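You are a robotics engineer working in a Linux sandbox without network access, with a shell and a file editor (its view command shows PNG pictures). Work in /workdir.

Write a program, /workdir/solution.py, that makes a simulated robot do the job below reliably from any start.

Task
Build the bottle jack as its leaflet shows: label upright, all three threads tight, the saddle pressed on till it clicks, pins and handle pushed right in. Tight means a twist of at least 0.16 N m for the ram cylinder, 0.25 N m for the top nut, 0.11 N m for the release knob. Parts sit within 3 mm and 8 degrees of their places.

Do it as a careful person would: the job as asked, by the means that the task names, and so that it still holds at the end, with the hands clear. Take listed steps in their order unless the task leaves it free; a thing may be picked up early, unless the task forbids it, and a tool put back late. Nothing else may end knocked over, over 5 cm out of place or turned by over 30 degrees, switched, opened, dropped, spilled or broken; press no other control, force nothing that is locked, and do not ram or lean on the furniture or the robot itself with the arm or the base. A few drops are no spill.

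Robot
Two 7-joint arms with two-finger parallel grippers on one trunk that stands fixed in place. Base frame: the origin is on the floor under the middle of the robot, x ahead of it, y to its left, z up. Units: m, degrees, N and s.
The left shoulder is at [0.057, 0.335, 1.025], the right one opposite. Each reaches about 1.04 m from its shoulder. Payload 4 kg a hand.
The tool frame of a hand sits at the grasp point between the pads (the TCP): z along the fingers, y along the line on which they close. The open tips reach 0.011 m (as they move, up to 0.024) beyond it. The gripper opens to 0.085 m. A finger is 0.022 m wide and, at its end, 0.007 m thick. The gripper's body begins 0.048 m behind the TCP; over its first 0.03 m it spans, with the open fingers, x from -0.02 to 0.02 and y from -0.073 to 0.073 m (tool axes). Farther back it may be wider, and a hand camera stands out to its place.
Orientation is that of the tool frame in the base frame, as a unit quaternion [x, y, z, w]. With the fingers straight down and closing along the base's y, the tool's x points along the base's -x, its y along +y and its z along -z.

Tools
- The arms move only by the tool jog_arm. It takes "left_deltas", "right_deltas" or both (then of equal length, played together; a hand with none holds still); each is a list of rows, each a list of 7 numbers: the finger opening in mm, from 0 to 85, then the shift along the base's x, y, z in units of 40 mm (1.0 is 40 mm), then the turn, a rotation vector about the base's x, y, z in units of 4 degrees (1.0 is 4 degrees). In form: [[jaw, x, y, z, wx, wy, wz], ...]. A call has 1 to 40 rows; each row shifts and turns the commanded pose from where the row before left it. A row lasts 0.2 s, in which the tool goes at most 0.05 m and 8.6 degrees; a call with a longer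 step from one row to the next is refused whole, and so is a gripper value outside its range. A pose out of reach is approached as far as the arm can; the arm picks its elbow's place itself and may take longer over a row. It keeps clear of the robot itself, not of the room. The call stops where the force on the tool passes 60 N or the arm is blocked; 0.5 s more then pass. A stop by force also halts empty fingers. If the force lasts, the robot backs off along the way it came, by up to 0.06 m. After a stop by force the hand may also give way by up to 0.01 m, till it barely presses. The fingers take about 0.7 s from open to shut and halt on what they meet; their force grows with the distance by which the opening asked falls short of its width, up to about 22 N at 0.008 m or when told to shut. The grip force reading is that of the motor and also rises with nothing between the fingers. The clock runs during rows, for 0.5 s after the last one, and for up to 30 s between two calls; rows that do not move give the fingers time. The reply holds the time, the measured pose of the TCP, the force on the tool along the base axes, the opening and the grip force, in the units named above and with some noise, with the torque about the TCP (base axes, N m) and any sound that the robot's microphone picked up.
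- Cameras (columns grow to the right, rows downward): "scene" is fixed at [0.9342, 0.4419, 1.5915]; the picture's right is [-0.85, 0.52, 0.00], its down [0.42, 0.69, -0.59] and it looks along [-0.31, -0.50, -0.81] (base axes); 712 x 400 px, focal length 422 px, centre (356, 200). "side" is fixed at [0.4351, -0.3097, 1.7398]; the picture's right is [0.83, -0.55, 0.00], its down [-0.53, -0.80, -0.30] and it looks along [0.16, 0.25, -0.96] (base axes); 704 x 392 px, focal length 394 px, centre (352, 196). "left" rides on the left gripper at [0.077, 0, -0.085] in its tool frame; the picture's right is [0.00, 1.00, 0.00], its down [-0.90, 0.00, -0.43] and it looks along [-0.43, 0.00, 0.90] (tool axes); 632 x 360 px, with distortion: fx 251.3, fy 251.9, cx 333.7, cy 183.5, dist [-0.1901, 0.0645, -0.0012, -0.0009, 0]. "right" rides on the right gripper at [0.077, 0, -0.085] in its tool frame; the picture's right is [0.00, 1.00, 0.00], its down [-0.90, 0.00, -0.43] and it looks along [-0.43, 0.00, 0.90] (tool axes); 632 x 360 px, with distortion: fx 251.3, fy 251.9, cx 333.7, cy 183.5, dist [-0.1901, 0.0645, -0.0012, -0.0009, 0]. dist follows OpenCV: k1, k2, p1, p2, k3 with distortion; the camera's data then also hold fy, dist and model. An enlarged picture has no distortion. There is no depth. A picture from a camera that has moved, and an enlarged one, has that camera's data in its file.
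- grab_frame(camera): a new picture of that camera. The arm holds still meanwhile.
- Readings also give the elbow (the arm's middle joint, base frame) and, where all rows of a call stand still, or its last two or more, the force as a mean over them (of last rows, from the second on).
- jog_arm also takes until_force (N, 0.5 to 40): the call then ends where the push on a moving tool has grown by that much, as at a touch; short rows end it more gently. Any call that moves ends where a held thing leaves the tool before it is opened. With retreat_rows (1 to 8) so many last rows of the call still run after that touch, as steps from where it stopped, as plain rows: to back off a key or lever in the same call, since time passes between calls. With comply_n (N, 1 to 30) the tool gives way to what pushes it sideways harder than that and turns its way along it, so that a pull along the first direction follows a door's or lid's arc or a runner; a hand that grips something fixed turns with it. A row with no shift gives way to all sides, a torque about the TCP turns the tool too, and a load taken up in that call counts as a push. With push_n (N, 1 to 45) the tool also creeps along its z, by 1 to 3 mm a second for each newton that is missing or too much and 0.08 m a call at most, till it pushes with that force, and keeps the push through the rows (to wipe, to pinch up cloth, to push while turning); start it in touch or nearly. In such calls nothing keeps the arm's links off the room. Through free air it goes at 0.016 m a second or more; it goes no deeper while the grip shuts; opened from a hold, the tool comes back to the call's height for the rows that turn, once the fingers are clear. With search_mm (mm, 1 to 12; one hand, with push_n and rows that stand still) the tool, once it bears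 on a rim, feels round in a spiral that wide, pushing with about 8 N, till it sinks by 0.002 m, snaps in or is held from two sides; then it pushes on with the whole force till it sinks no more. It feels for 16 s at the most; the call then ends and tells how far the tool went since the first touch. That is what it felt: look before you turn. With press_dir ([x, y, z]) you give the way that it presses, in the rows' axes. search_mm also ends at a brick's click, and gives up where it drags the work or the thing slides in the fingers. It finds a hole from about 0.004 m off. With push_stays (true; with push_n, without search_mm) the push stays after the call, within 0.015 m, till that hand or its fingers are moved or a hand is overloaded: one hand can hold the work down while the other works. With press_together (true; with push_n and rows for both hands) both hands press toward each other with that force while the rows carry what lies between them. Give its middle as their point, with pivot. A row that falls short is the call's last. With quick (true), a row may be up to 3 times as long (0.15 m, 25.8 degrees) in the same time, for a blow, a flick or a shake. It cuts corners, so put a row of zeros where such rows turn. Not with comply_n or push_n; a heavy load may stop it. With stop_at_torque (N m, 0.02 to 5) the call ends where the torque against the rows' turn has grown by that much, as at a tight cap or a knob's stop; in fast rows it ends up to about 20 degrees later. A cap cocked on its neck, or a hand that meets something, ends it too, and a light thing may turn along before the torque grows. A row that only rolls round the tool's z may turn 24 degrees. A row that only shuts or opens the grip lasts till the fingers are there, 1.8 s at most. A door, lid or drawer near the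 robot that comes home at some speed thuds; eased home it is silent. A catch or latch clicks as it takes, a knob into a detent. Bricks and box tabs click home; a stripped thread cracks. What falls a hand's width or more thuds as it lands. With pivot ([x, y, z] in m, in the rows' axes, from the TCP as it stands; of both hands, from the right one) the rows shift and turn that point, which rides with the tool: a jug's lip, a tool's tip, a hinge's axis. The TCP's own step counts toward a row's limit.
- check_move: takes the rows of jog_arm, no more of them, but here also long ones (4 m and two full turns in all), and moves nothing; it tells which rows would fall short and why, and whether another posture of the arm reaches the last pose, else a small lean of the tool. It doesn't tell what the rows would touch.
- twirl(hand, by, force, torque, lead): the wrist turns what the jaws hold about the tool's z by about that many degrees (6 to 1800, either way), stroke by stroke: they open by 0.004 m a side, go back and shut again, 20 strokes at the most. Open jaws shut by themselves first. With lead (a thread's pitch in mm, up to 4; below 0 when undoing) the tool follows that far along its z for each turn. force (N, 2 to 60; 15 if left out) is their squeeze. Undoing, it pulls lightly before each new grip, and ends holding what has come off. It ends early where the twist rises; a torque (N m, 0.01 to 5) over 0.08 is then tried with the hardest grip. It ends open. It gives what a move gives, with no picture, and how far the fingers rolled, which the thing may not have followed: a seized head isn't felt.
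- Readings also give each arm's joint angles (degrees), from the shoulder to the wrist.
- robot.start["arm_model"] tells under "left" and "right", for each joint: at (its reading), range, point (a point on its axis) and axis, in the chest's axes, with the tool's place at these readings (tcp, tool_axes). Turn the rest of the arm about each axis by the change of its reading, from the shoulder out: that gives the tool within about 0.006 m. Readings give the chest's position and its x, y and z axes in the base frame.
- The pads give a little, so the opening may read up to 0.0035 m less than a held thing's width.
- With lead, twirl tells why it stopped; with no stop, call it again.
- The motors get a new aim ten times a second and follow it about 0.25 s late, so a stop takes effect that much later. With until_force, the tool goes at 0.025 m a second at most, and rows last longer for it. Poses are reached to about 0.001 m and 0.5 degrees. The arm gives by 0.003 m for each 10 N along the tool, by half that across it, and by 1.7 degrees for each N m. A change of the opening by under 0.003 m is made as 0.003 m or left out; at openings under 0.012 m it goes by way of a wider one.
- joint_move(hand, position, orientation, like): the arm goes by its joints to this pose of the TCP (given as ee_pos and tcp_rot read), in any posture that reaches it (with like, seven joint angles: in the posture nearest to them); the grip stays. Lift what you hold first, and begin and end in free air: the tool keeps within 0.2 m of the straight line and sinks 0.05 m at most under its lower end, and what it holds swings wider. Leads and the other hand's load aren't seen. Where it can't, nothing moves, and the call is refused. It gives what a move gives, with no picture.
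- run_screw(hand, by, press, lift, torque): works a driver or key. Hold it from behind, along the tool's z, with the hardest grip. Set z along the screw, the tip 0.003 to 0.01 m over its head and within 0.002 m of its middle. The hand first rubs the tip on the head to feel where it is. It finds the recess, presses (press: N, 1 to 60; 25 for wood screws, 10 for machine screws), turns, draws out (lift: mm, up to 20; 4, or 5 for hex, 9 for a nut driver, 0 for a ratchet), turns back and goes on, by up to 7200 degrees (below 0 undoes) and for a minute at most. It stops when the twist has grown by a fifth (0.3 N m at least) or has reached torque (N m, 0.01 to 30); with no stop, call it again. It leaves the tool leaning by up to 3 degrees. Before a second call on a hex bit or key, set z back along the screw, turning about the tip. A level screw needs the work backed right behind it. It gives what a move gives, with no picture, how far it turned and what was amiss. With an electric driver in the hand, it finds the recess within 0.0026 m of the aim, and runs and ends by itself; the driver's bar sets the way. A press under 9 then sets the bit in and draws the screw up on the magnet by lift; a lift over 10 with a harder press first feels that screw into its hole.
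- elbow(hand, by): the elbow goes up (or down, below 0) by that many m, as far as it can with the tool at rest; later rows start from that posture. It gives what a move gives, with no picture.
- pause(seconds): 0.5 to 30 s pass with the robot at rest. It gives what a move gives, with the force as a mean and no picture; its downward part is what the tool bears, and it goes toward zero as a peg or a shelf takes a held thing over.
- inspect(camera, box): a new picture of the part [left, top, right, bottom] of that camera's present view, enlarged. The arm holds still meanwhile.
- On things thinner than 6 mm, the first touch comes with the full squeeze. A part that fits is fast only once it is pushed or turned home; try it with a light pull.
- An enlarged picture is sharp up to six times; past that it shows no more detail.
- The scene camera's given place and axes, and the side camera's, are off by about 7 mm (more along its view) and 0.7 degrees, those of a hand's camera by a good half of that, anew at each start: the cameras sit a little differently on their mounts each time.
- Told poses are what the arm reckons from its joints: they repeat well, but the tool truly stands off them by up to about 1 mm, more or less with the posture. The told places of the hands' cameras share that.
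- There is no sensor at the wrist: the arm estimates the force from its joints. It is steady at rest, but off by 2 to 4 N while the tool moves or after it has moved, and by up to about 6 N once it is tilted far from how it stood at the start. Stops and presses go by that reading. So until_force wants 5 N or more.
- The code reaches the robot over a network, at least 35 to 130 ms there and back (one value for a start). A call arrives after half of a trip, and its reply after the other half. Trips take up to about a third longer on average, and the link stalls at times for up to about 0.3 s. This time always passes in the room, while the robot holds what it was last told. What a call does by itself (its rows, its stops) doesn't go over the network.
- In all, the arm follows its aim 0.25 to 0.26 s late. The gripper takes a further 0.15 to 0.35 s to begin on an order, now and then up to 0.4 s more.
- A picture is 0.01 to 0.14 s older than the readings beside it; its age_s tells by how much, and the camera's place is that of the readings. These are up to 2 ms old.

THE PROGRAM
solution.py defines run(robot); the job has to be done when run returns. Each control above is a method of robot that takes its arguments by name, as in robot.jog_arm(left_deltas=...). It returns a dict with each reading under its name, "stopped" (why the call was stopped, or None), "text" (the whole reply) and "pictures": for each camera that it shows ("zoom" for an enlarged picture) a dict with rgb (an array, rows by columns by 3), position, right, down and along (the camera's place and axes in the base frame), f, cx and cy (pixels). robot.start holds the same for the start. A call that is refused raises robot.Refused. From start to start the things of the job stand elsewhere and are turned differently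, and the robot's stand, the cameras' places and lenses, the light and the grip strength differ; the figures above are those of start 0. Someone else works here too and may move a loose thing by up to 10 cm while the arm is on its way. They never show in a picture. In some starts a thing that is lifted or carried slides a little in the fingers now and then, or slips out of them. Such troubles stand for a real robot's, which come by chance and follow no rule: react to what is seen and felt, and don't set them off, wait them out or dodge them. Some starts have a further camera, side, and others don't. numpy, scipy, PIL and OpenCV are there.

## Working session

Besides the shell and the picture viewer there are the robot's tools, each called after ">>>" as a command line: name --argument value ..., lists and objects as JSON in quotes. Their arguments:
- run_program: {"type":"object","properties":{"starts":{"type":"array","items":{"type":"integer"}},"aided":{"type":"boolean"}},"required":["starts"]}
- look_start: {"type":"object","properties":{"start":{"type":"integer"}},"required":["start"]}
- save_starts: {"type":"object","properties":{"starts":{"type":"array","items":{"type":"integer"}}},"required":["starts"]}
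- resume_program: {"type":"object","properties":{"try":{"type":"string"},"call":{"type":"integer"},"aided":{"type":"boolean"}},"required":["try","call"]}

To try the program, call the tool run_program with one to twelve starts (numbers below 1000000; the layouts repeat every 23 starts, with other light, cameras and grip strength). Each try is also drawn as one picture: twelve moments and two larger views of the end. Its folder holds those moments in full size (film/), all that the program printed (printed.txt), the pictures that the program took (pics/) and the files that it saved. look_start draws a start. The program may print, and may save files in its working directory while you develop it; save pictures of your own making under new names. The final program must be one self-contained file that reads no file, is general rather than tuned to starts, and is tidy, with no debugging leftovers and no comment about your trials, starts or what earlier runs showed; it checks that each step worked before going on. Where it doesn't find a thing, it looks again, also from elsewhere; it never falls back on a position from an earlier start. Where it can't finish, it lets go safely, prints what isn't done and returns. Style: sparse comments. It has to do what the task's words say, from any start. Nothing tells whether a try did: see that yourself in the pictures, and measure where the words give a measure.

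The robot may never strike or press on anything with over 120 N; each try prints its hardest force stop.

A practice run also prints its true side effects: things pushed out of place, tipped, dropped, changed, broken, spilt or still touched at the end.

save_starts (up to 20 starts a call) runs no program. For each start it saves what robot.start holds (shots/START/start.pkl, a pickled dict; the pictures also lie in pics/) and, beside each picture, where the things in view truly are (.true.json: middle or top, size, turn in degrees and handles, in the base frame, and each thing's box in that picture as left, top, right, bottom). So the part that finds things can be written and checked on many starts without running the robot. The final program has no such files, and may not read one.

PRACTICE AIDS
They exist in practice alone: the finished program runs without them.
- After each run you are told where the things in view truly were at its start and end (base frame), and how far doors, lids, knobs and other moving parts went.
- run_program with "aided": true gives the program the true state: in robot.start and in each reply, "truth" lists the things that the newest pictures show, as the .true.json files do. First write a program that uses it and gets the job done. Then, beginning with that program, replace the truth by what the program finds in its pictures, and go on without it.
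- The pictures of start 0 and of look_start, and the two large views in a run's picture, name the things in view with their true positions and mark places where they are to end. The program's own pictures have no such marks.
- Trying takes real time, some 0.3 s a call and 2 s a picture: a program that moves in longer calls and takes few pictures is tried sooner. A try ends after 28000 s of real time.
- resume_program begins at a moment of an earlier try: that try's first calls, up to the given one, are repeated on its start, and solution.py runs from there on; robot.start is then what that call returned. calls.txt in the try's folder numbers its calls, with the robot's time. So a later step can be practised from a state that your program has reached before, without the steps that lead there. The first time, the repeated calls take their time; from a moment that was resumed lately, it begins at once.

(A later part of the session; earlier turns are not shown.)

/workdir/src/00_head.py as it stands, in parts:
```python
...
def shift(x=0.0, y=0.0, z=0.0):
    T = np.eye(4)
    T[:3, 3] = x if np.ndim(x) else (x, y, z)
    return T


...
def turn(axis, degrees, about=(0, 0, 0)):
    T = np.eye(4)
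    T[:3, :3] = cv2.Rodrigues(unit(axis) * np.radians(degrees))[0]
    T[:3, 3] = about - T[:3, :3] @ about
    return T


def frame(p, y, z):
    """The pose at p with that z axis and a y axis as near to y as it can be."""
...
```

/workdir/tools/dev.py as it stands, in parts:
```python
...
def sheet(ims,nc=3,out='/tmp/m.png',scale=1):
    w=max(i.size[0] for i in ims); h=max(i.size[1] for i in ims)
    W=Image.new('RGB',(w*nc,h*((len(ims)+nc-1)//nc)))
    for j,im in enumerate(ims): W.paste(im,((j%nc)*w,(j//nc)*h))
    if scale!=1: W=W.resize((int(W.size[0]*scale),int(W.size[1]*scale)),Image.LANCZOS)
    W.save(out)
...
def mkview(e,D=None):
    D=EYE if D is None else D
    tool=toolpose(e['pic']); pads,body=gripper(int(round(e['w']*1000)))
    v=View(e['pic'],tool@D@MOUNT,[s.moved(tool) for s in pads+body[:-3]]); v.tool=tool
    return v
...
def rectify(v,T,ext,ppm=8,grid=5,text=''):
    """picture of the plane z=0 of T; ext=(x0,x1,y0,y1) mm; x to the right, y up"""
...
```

View /tmp/m.png

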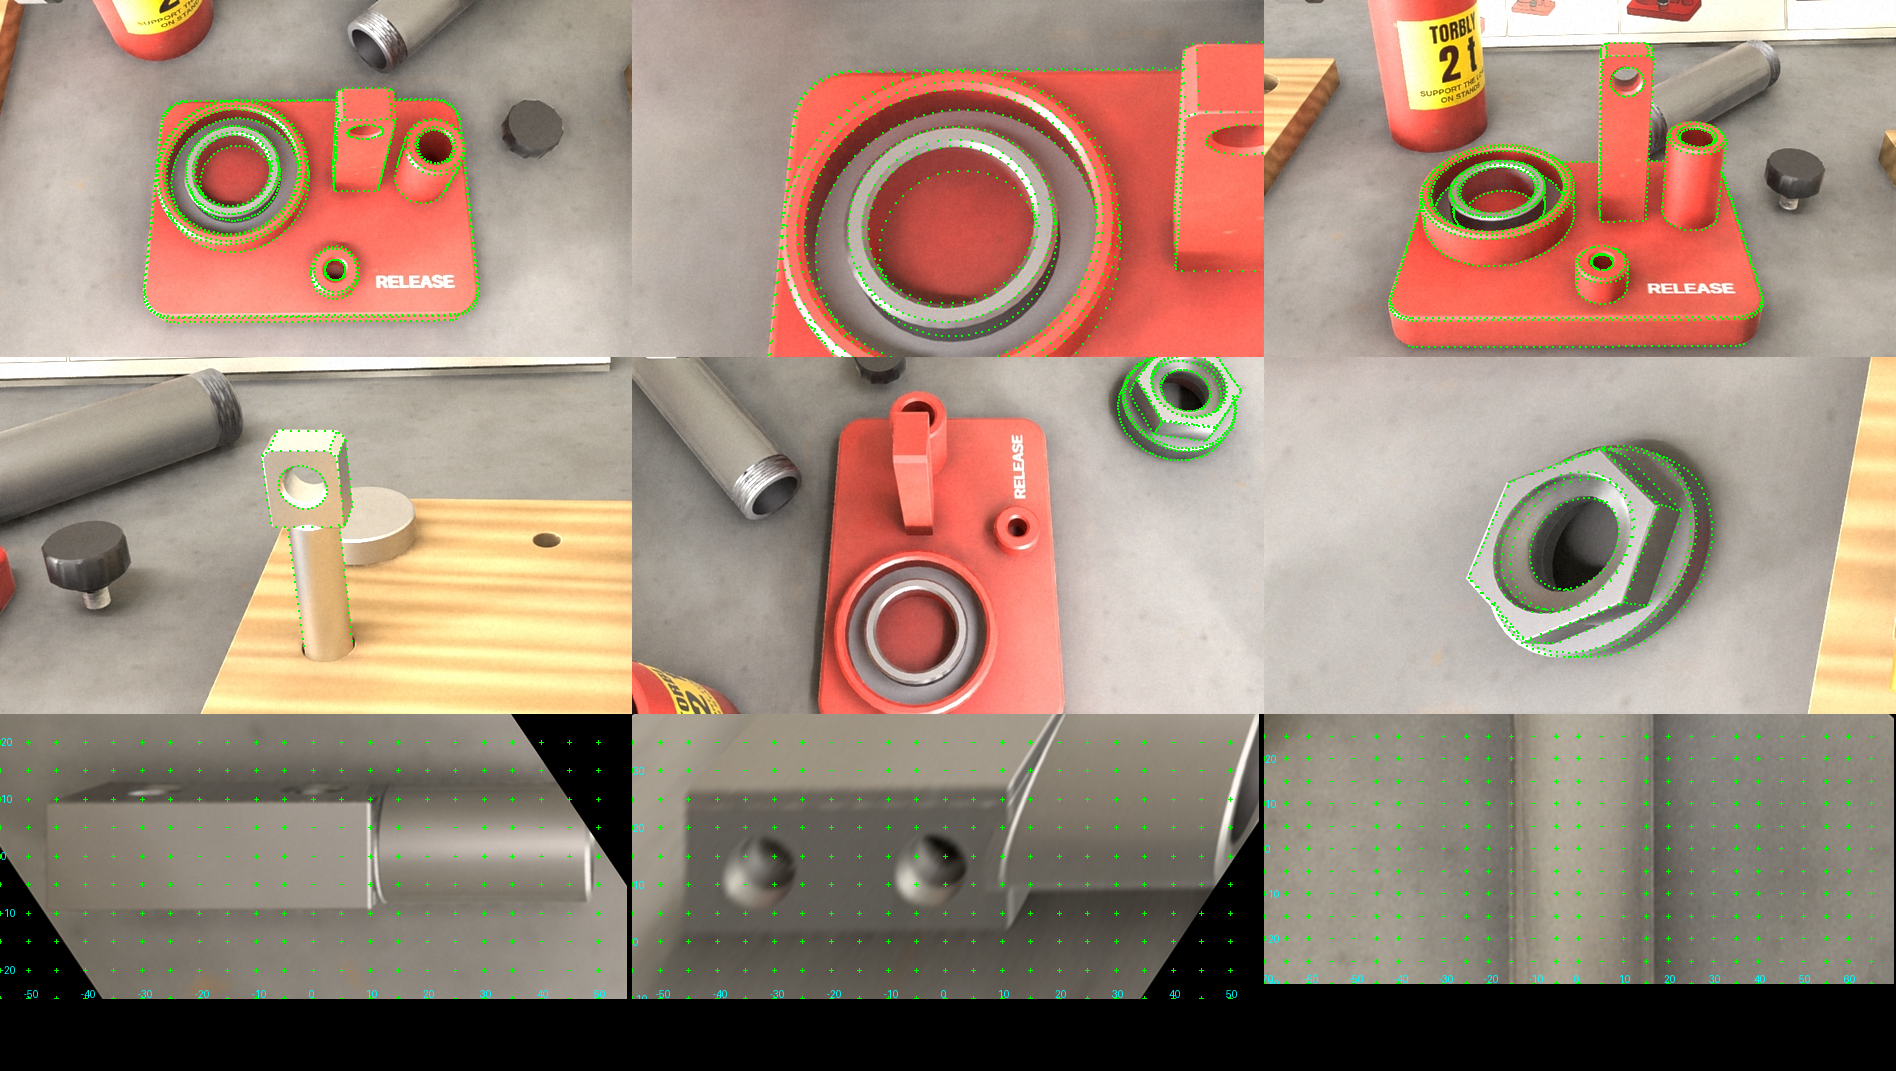

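```bash
cd /workdir; cat > /tmp/t.py <<'EOF'
exec(open('/workdir/tools/dev.py').read())
import json
for s in (1,2,12,13): print([(t['name'],t['centre'],t['size'],t['yaw'],t['foot_top_z']) for f in glob.glob(f'shots/{s}/pics/*.true.json') for t in json.load(open(f))['things'] if 'board' in t['name']][:2])
log=pickle.load(open('runs/007_start14/log.pkl','rb')); Ds=pickle.load(open('/tmp/D14.pkl','rb'))
def V(*tags): return [mkview(e,Ds[e['hand']]) for e in log if e['tag'] in tags]
B2=shift(.534,-.292,.74)@turn(Z,-2); B1=shift(.622,.203,.7387)
h=V('handle'); b2=V('board2'); b1=V('board1'); c=V('cyl')
ims=[rectify(b2[0],B2@mm(z=18),(-130,130,-95,95),2.4,10,'b2 z18'),rectify(b1[0],B1@mm(z=18),(-135,135,-95,95),2.3,10,'b1 z18'),
 rectify(h[1],B2@mm(0,-65,0)@frame([0,0,0],Z,Y),(-105,105,0,70),3,5,'handle side (x flipped)'),
 rectify(h[0],B2@mm(0,-65,38),(-105,105,-25,25),3,5,'handle top'),
 rectify(c[2],shift(.706,-.113,.756)@turn(Z,-48),(-70,70,-30,30),4.5,text='cyl'),
 rectify(V('pins')[1],B2@mm(-83,68,0)@frame([0,0,0],Z,Y),(-30,30,10,50),9,text='pin side'),
 ]
for t,k in (('oring',2),('wiper',2)): ims.append(Image.fromarray(V(t)[k].rgb).rotate(180))
ims.append(Image.fromarray(V('knob')[1].rgb).rotate(180))
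sheet(ims,3)
EOF
time python3 /tmp/t.py
```

```text
[('jack parts board', [0.574, 0.141, 0.755], [0.176, 0.26, 0.03], -90.0, [0.74, 0.769]), ('jack parts board', [0.6, -0.347, 0.759], [0.19, 0.25, 0.038], -83.0, [0.74, 0.778])]
[('jack parts board', [0.509, 0.265, 0.755], [0.176, 0.26, 0.03], -90.0, [0.74, 0.769]), ('jack parts board', [0.512, -0.26, 0.759], [0.19, 0.25, 0.038], -80.0, [0.74, 0.778])]
[('jack parts board', [0.698, -0.29, 0.759], [0.19, 0.25, 0.038], -84.0, [0.74, 0.778]), ('jack parts board', [0.698, -0.29, 0.759], [0.19, 0.25, 0.038], -84.0, [0.74, 0.778])]
[('jack parts board', [0.544, -0.363, 0.759], [0.19, 0.25, 0.038], -101.0, [0.74, 0.778]), ('jack parts board', [0.577, 0.144, 0.755], [0.176, 0.26, 0.03], -96.0, [0.74, 0.769])]
real	0m1.418s
user	0m1.385s
sys	0m0.128s
```

View /tmp/m.png

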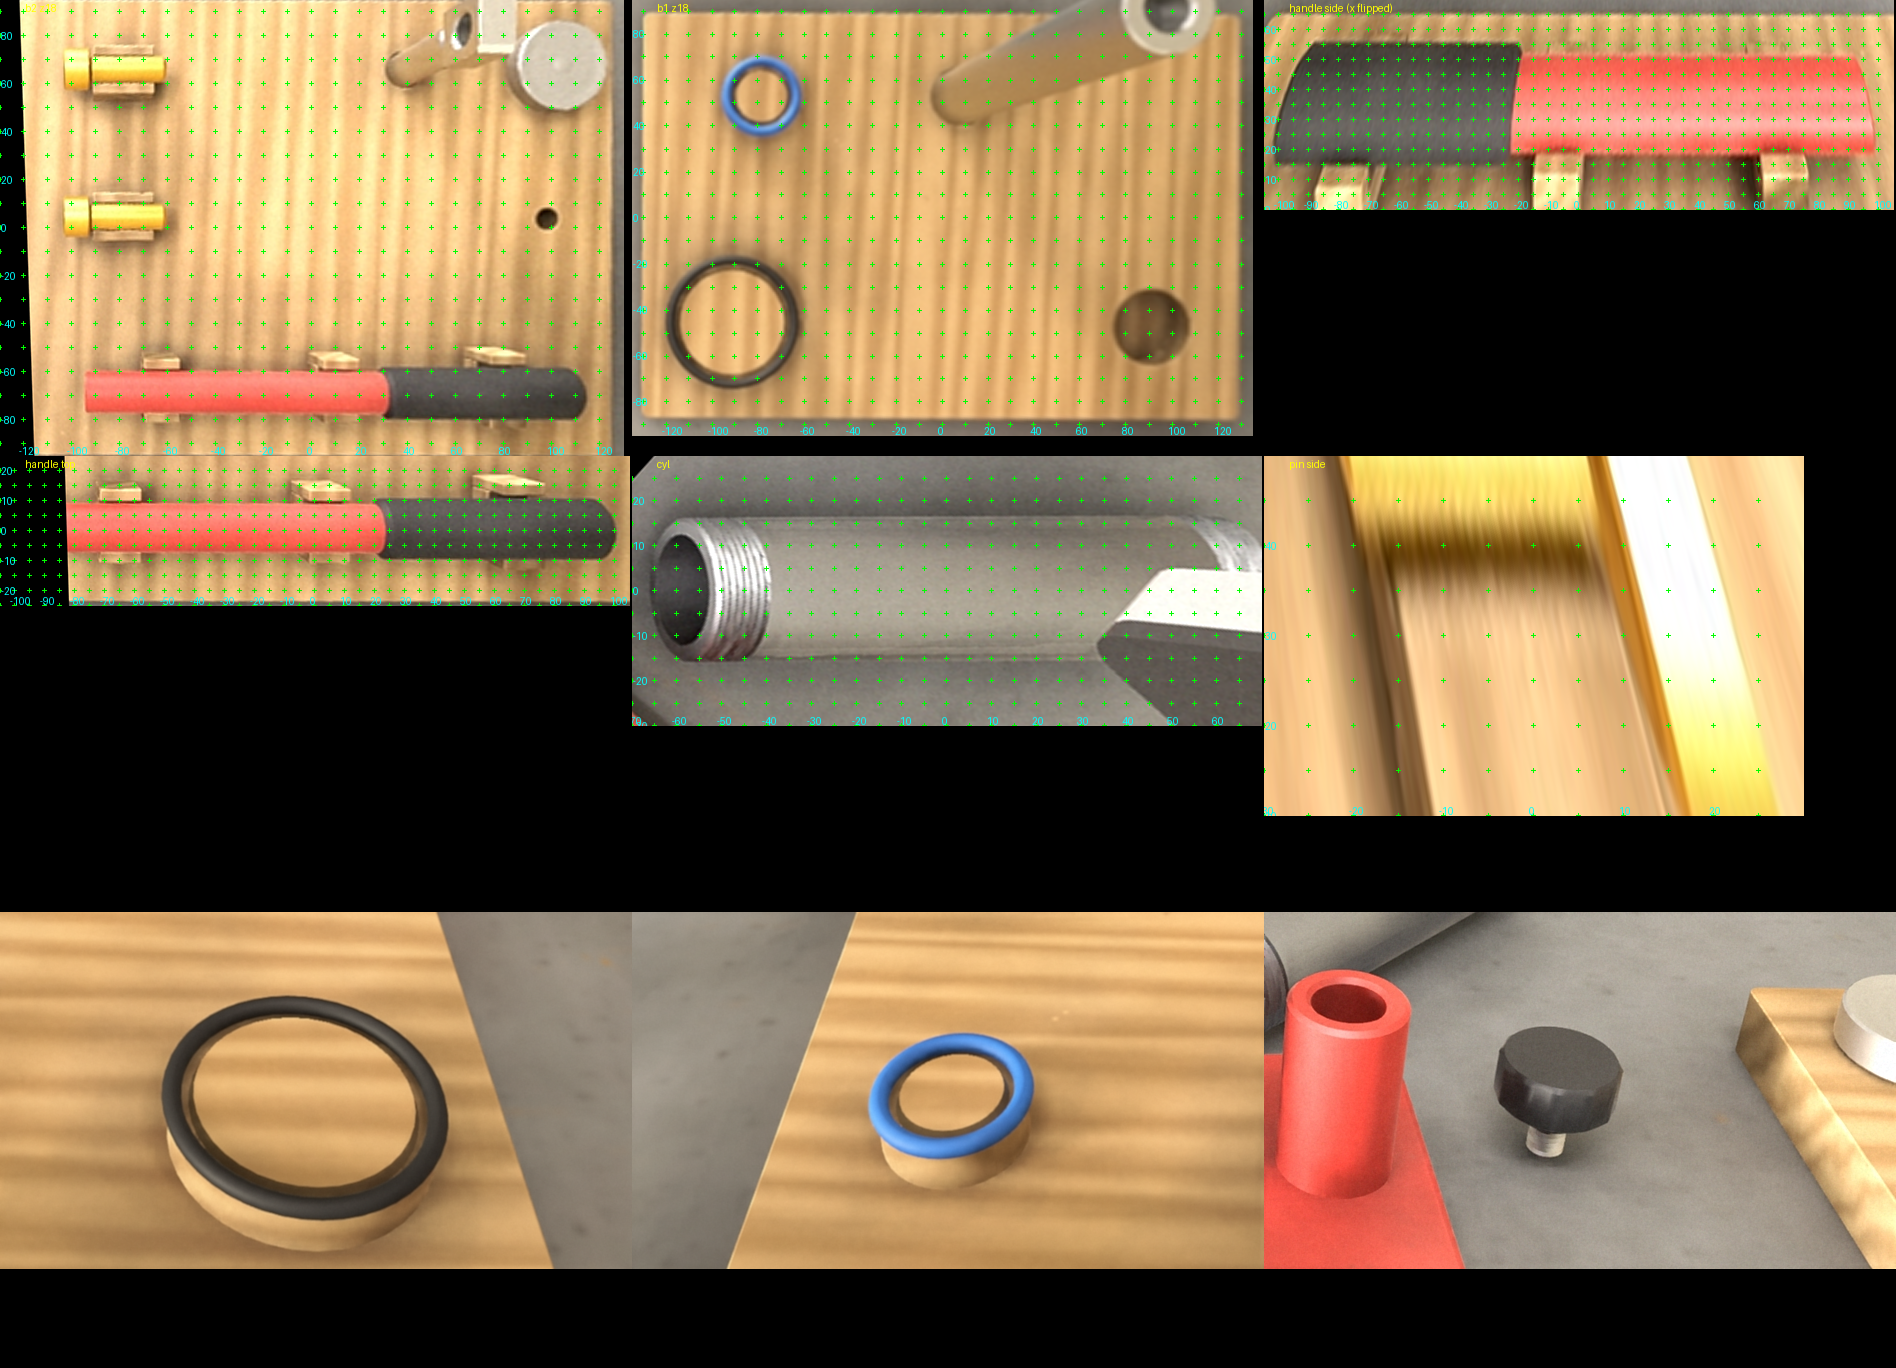

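```bash
cd /workdir; ls; ls src tools runs; cat src/00_head.py
```

```text
lib0.py
pics
runs
shots
solution.py
src
start0
tools
runs:
002_start0
003_start0
004_start0
005_start0
006_start15
007_start14

src:
00_head.py
10_hand.py
20_vision.py

tools:
dev.py
kin0.py
lay.py
mont.py
pr.sh
px.py
zm.py
"""Builds the bottle jack with two arms, finding and checking every part by fitting its edges in pictures."""
from collections import namedtuple
from functools import lru_cache

import cv2
import numpy as np
from scipy.spatial.transform import Rotation

MM = 0.001
X, Y, Z = np.eye(3)


# ---------------------------------------------------------------- geometry

def unit(v):
    v = np.asarray(v, float)
    return v / np.maximum(np.linalg.norm(v, axis=-1, keepdims=True), 1e-12)


def norm(v):
    return float(np.linalg.norm(v))


def wrap(degrees, period=360):
    return (degrees + period / 2) % period - period / 2


def shift(x=0.0, y=0.0, z=0.0):
    T = np.eye(4)
    T[:3, 3] = x if np.ndim(x) else (x, y, z)
    return T


def mm(x=0.0, y=0.0, z=0.0):
    return shift(x * MM, y * MM, z * MM)


def turn(axis, degrees, about=(0, 0, 0)):
    T = np.eye(4)
    T[:3, :3] = cv2.Rodrigues(unit(axis) * np.radians(degrees))[0]
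    T[:3, 3] = about - T[:3, :3] @ about
    return T


def frame(p, y, z):
    """The pose at p with that z axis and a y axis as near to y as it can be."""
    z = unit(z)
    x = unit(np.cross(y, z))
    T = shift(p)
    T[:3, :3] = np.c_[x, np.cross(z, x), z]
    return T


def inv(T):
    out = np.eye(4)
    out[:3, :3] = T[:3, :3].T
    out[:3, 3] = -T[:3, :3].T @ T[:3, 3]
    return out


def apply(T, points):
    return np.asarray(points) @ T[:3, :3].T + T[:3, 3]


def pos(T):
    return T[:3, 3].copy()


def yaw_of(T):
    return np.degrees(np.arctan2(T[1, 0], T[0, 0]))


def angle(a, b):
    return float(np.degrees(np.arccos(np.clip(unit(a) @ unit(b), -1, 1))))


def rotvec(R):
    return Rotation.from_matrix(R[:3, :3]).as_rotvec()


def twist_of(T):
    return np.r_[T[:3, 3], rotvec(T)]


def from_twist(v):
    T = shift(v[:3])
    T[:3, :3] = cv2.Rodrigues(np.array(v[3:], float))[0]
    return T


def blend(A, B, t):
    T = from_twist(np.r_[0, 0, 0, rotvec(B[:3, :3] @ A[:3, :3].T) * t]) @ A
    T[:3, 3] = pos(A) + (pos(B) - pos(A)) * t
    return T


def apart(A, B):
    """Distance and angle in degrees between two poses."""
    return norm(pos(A) - pos(B)), np.degrees(norm(rotvec(inv(A) @ B)))


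def slack(x, y, z, rx, ry, rz):
    """How far a pose may be off along and about its own axes, in mm and degrees."""
    return np.r_[np.array([x, y, z]) * MM, np.radians([rx, ry, rz])]


EYE = np.eye(4)
ALONG_X = turn(Y, 90)
ALONG_Y = turn(X, -90)


class Solid:
    """A box (three half sizes) or a tube (inner radius, outer radius, half length) about the origin of T."""

    def __init__(self, T, size, tube=False):
        self.T, self.size, self.tube = T, np.asarray(size, float), tube
        self.radius = norm(self.size[1:] if tube else self.size)

    def moved(self, T):
        return Solid(T @ self.T, self.size, self.tube)

    def local(self, points):
        return (points - self.T[:3, 3]) @ self.T[:3, :3]

    def distance(self, points):
        p = self.local(points)
        if self.tube:
            inner, outer, half = self.size
            r = np.hypot(p[:, 0], p[:, 1])
            d = np.c_[np.maximum(r - outer, inner - r) if inner else r - outer, np.abs(p[:, 2]) - half]
        else:
            d = np.abs(p) - self.size
        return np.linalg.norm(np.maximum(d, 0), axis=1) + np.minimum(d.max(1), 0)

    def hides(self, points, eye, skin=0.7 * MM):
        p = self.local(points)
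        d = self.local(eye) - p + 1e-12
        axes = [2] if self.tube else [0, 1, 2]
        half = np.maximum(self.size[axes] - skin, 0.2 * MM)
        a, b = (-half - p[:, axes]) / d[:, axes], (half - p[:, axes]) / d[:, axes]
        near, far = np.maximum(np.minimum(a, b).max(1), 0), np.minimum(np.maximum(a, b).min(1), 1)
        if not self.tube:
            return near < far
        dd = (d[:, :2] ** 2).sum(1)
        mid = -(p[:, :2] * d[:, :2]).sum(1) / dd
        miss = (p[:, :2] ** 2).sum(1) - mid ** 2 * dd
        out = np.sqrt(np.maximum((self.size[1] - skin) ** 2 - miss, 0) / dd)
        near, far = np.maximum(near, mid - out), np.minimum(far, mid + out)
        if not self.size[0]:
            return near < far
        bore = np.sqrt(np.maximum((self.size[0] + skin) ** 2 - miss, 0) / dd)
        return (near < far) & ((near < mid - bore) | (far > mid + bore))

    def surface(self, spacing):
        def ticks(half):
            return np.linspace(-half, half, int(np.ceil(2 * half / spacing)) + 1)
        if not self.tube:
            grid = np.stack(np.meshgrid(*map(ticks, self.size)), -1).reshape(-1, 3)
            return apply(self.T, grid[(np.abs(grid) > self.size - 1e-9).any(1)])
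        inner, outer, half = self.size
        radii = (inner + outer) / 2 + ticks((outer - inner) / 2)
        circles = [(outer, z) for z in ticks(half)] + [(r, z) for r in radii[:-1] for z in (-half, half)]
        return apply(self.T, np.concatenate([circle(r, z, int(6.3 * r / spacing) + 1) for r, z in circles]))


def circle(r, z, count):
    a = np.arange(count) * 2 * np.pi / count
    return np.c_[r * np.cos(a), r * np.sin(a), np.full(count, z)]


def block(x0, x1, y0, y1, z0, z1, T=EYE):
    return Solid(T @ mm((x0 + x1) / 2, (y0 + y1) / 2, (z0 + z1) / 2), np.abs([x1 - x0, y1 - y0, z1 - z0]) * MM / 2)


def tube(inner, outer, z0, z1, T=EYE):
    return Solid(T @ mm(z=(z0 + z1) / 2), np.array([inner, outer, (z1 - z0) / 2]) * MM, True)


def hidden(points, eye, solids):
    out = np.zeros(len(points), bool)
    if not len(points):
        return out
    middle = points.mean(0)
    reach = np.sqrt(((points - middle) ** 2).sum(1).max())
    ray = eye - middle
    for s in solids:
        c = s.T[:3, 3] - middle
        if norm(c - ray * np.clip(c @ ray / (ray @ ray), 0, 1)) < reach + s.radius:
            out |= s.hides(points, eye)
    return out


Edges = namedtuple("Edges", "at along weight")


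class Shape:
    """Surfaces, for their creases and outlines, and plain solids, for what they hide or hit. Sizes are in mm."""

    def __init__(self, surfaces, solids):
        self.solids = solids
        self.at, self.along, self.length, self.left, self.right = map(np.concatenate, zip(*surfaces))
        self.sharp = (self.left * self.right).sum(1) < 0.85
        self.centre = (self.at.min(0) + self.at.max(0)) / 2
        self.radius = np.linalg.norm(self.at - self.centre, axis=1).max()
        self.hull = np.concatenate([s.surface(6 * MM) for s in solids] or [self.at])

    def placed(self, T):
        return [s.moved(T) for s in self.solids]

    def seen(self, T, eye, others=()):
        """The edges that show from eye, in the shape's own frame."""
        local = apply(inv(T), eye)
        ray = local - self.at
        a, b = (self.left * ray).sum(1) > 0, (self.right * ray).sum(1) > 0
        i = np.flatnonzero((a != b) | (self.sharp & a))
        i = i[~hidden(self.at[i], local, self.solids)]
        i = i[~hidden(apply(T, self.at[i]), eye, others)]
        return Edges(self.at[i], self.along[i], self.length[i] * np.where(a[i] != b[i], 1.0, 0.5))


def loft(rings, T=EYE, spacing=2.5 * MM):
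    """Edge samples of the skin over closed rings, each with the normals of the faces on its two sides."""
    v = apply(T, np.array(rings) * MM)
    nxt = np.roll(v, -1, 1)
    face = unit(np.cross(nxt[1:] - v[:-1], v[1:] - nxt[:-1]))
    start = np.r_[v[1:-1].reshape(-1, 3), v[:-1].reshape(-1, 3)]
    end = np.r_[nxt[1:-1].reshape(-1, 3), v[1:].reshape(-1, 3)]
    left = np.r_[face[:-1].reshape(-1, 3), face.reshape(-1, 3)]
    right = np.r_[face[1:].reshape(-1, 3), np.roll(face, 1, 1).reshape(-1, 3)]
    length = np.linalg.norm(end - start, axis=1)
    count = np.where((left * right).sum(1) < 0.9999, np.ceil(length / spacing), 0).astype(int)
    i = np.repeat(np.arange(len(count)), count)
    t = (np.arange(len(i)) - (np.cumsum(count) - count)[i] + 0.5) / count[i]
    return start[i] + (end - start)[i] * t[:, None], unit(end - start)[i], length[i] / count[i], left[i], right[i]


def lathe(profile, T=EYE, sides=48):
    """The profile (radius, height) runs outward along the bottom, up the outside and inward along the top."""
    return loft([circle(r, z, sides) for r, z in profile], T)


def prism(outline, z0, z1, bevel=0.0, T=EYE):
    outline = np.array(outline, float)
    middle = (outline.min(0) + outline.max(0)) / 2
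    half = outline.max(0) - middle
    inset = middle + (outline - middle) * (1 - bevel / half)
    levels = [(outline * 0 + middle, z0), (inset, z0), (outline, z0 + bevel),
              (outline, z1 - bevel), (inset, z1), (outline * 0 + middle, z1)]
    if not bevel:
        levels = levels[:2] + levels[4:]
    return loft([np.c_[o, np.full(len(o), z)] for o, z in levels], T)


def rectangle(x0, x1, y0, y1, radius=0.0):
    corners = [(x1 - radius, y1 - radius), (x0 + radius, y1 - radius), (x0 + radius, y0 + radius), (x1 - radius, y0 + radius)]
    arc = np.radians(np.linspace(0, 90, 7) if radius else [0])
    return [(x + radius * np.cos(a + k * np.pi / 2), y + radius * np.sin(a + k * np.pi / 2))
            for k, (x, y) in enumerate(corners) for a in arc]


def cross_hole(radius, half, bevel, T):
    return lathe([(radius + 2, half), (radius + bevel, half), (radius, half - bevel),
                  (radius, bevel - half), (radius + bevel, -half), (radius + 2, -half)], T, 32)


def torus(middle, thick):
    a = np.radians(np.arange(-1, 17) * 22.5)
    return lathe(np.c_[middle + thick * np.cos(a), thick * np.sin(a)])
```

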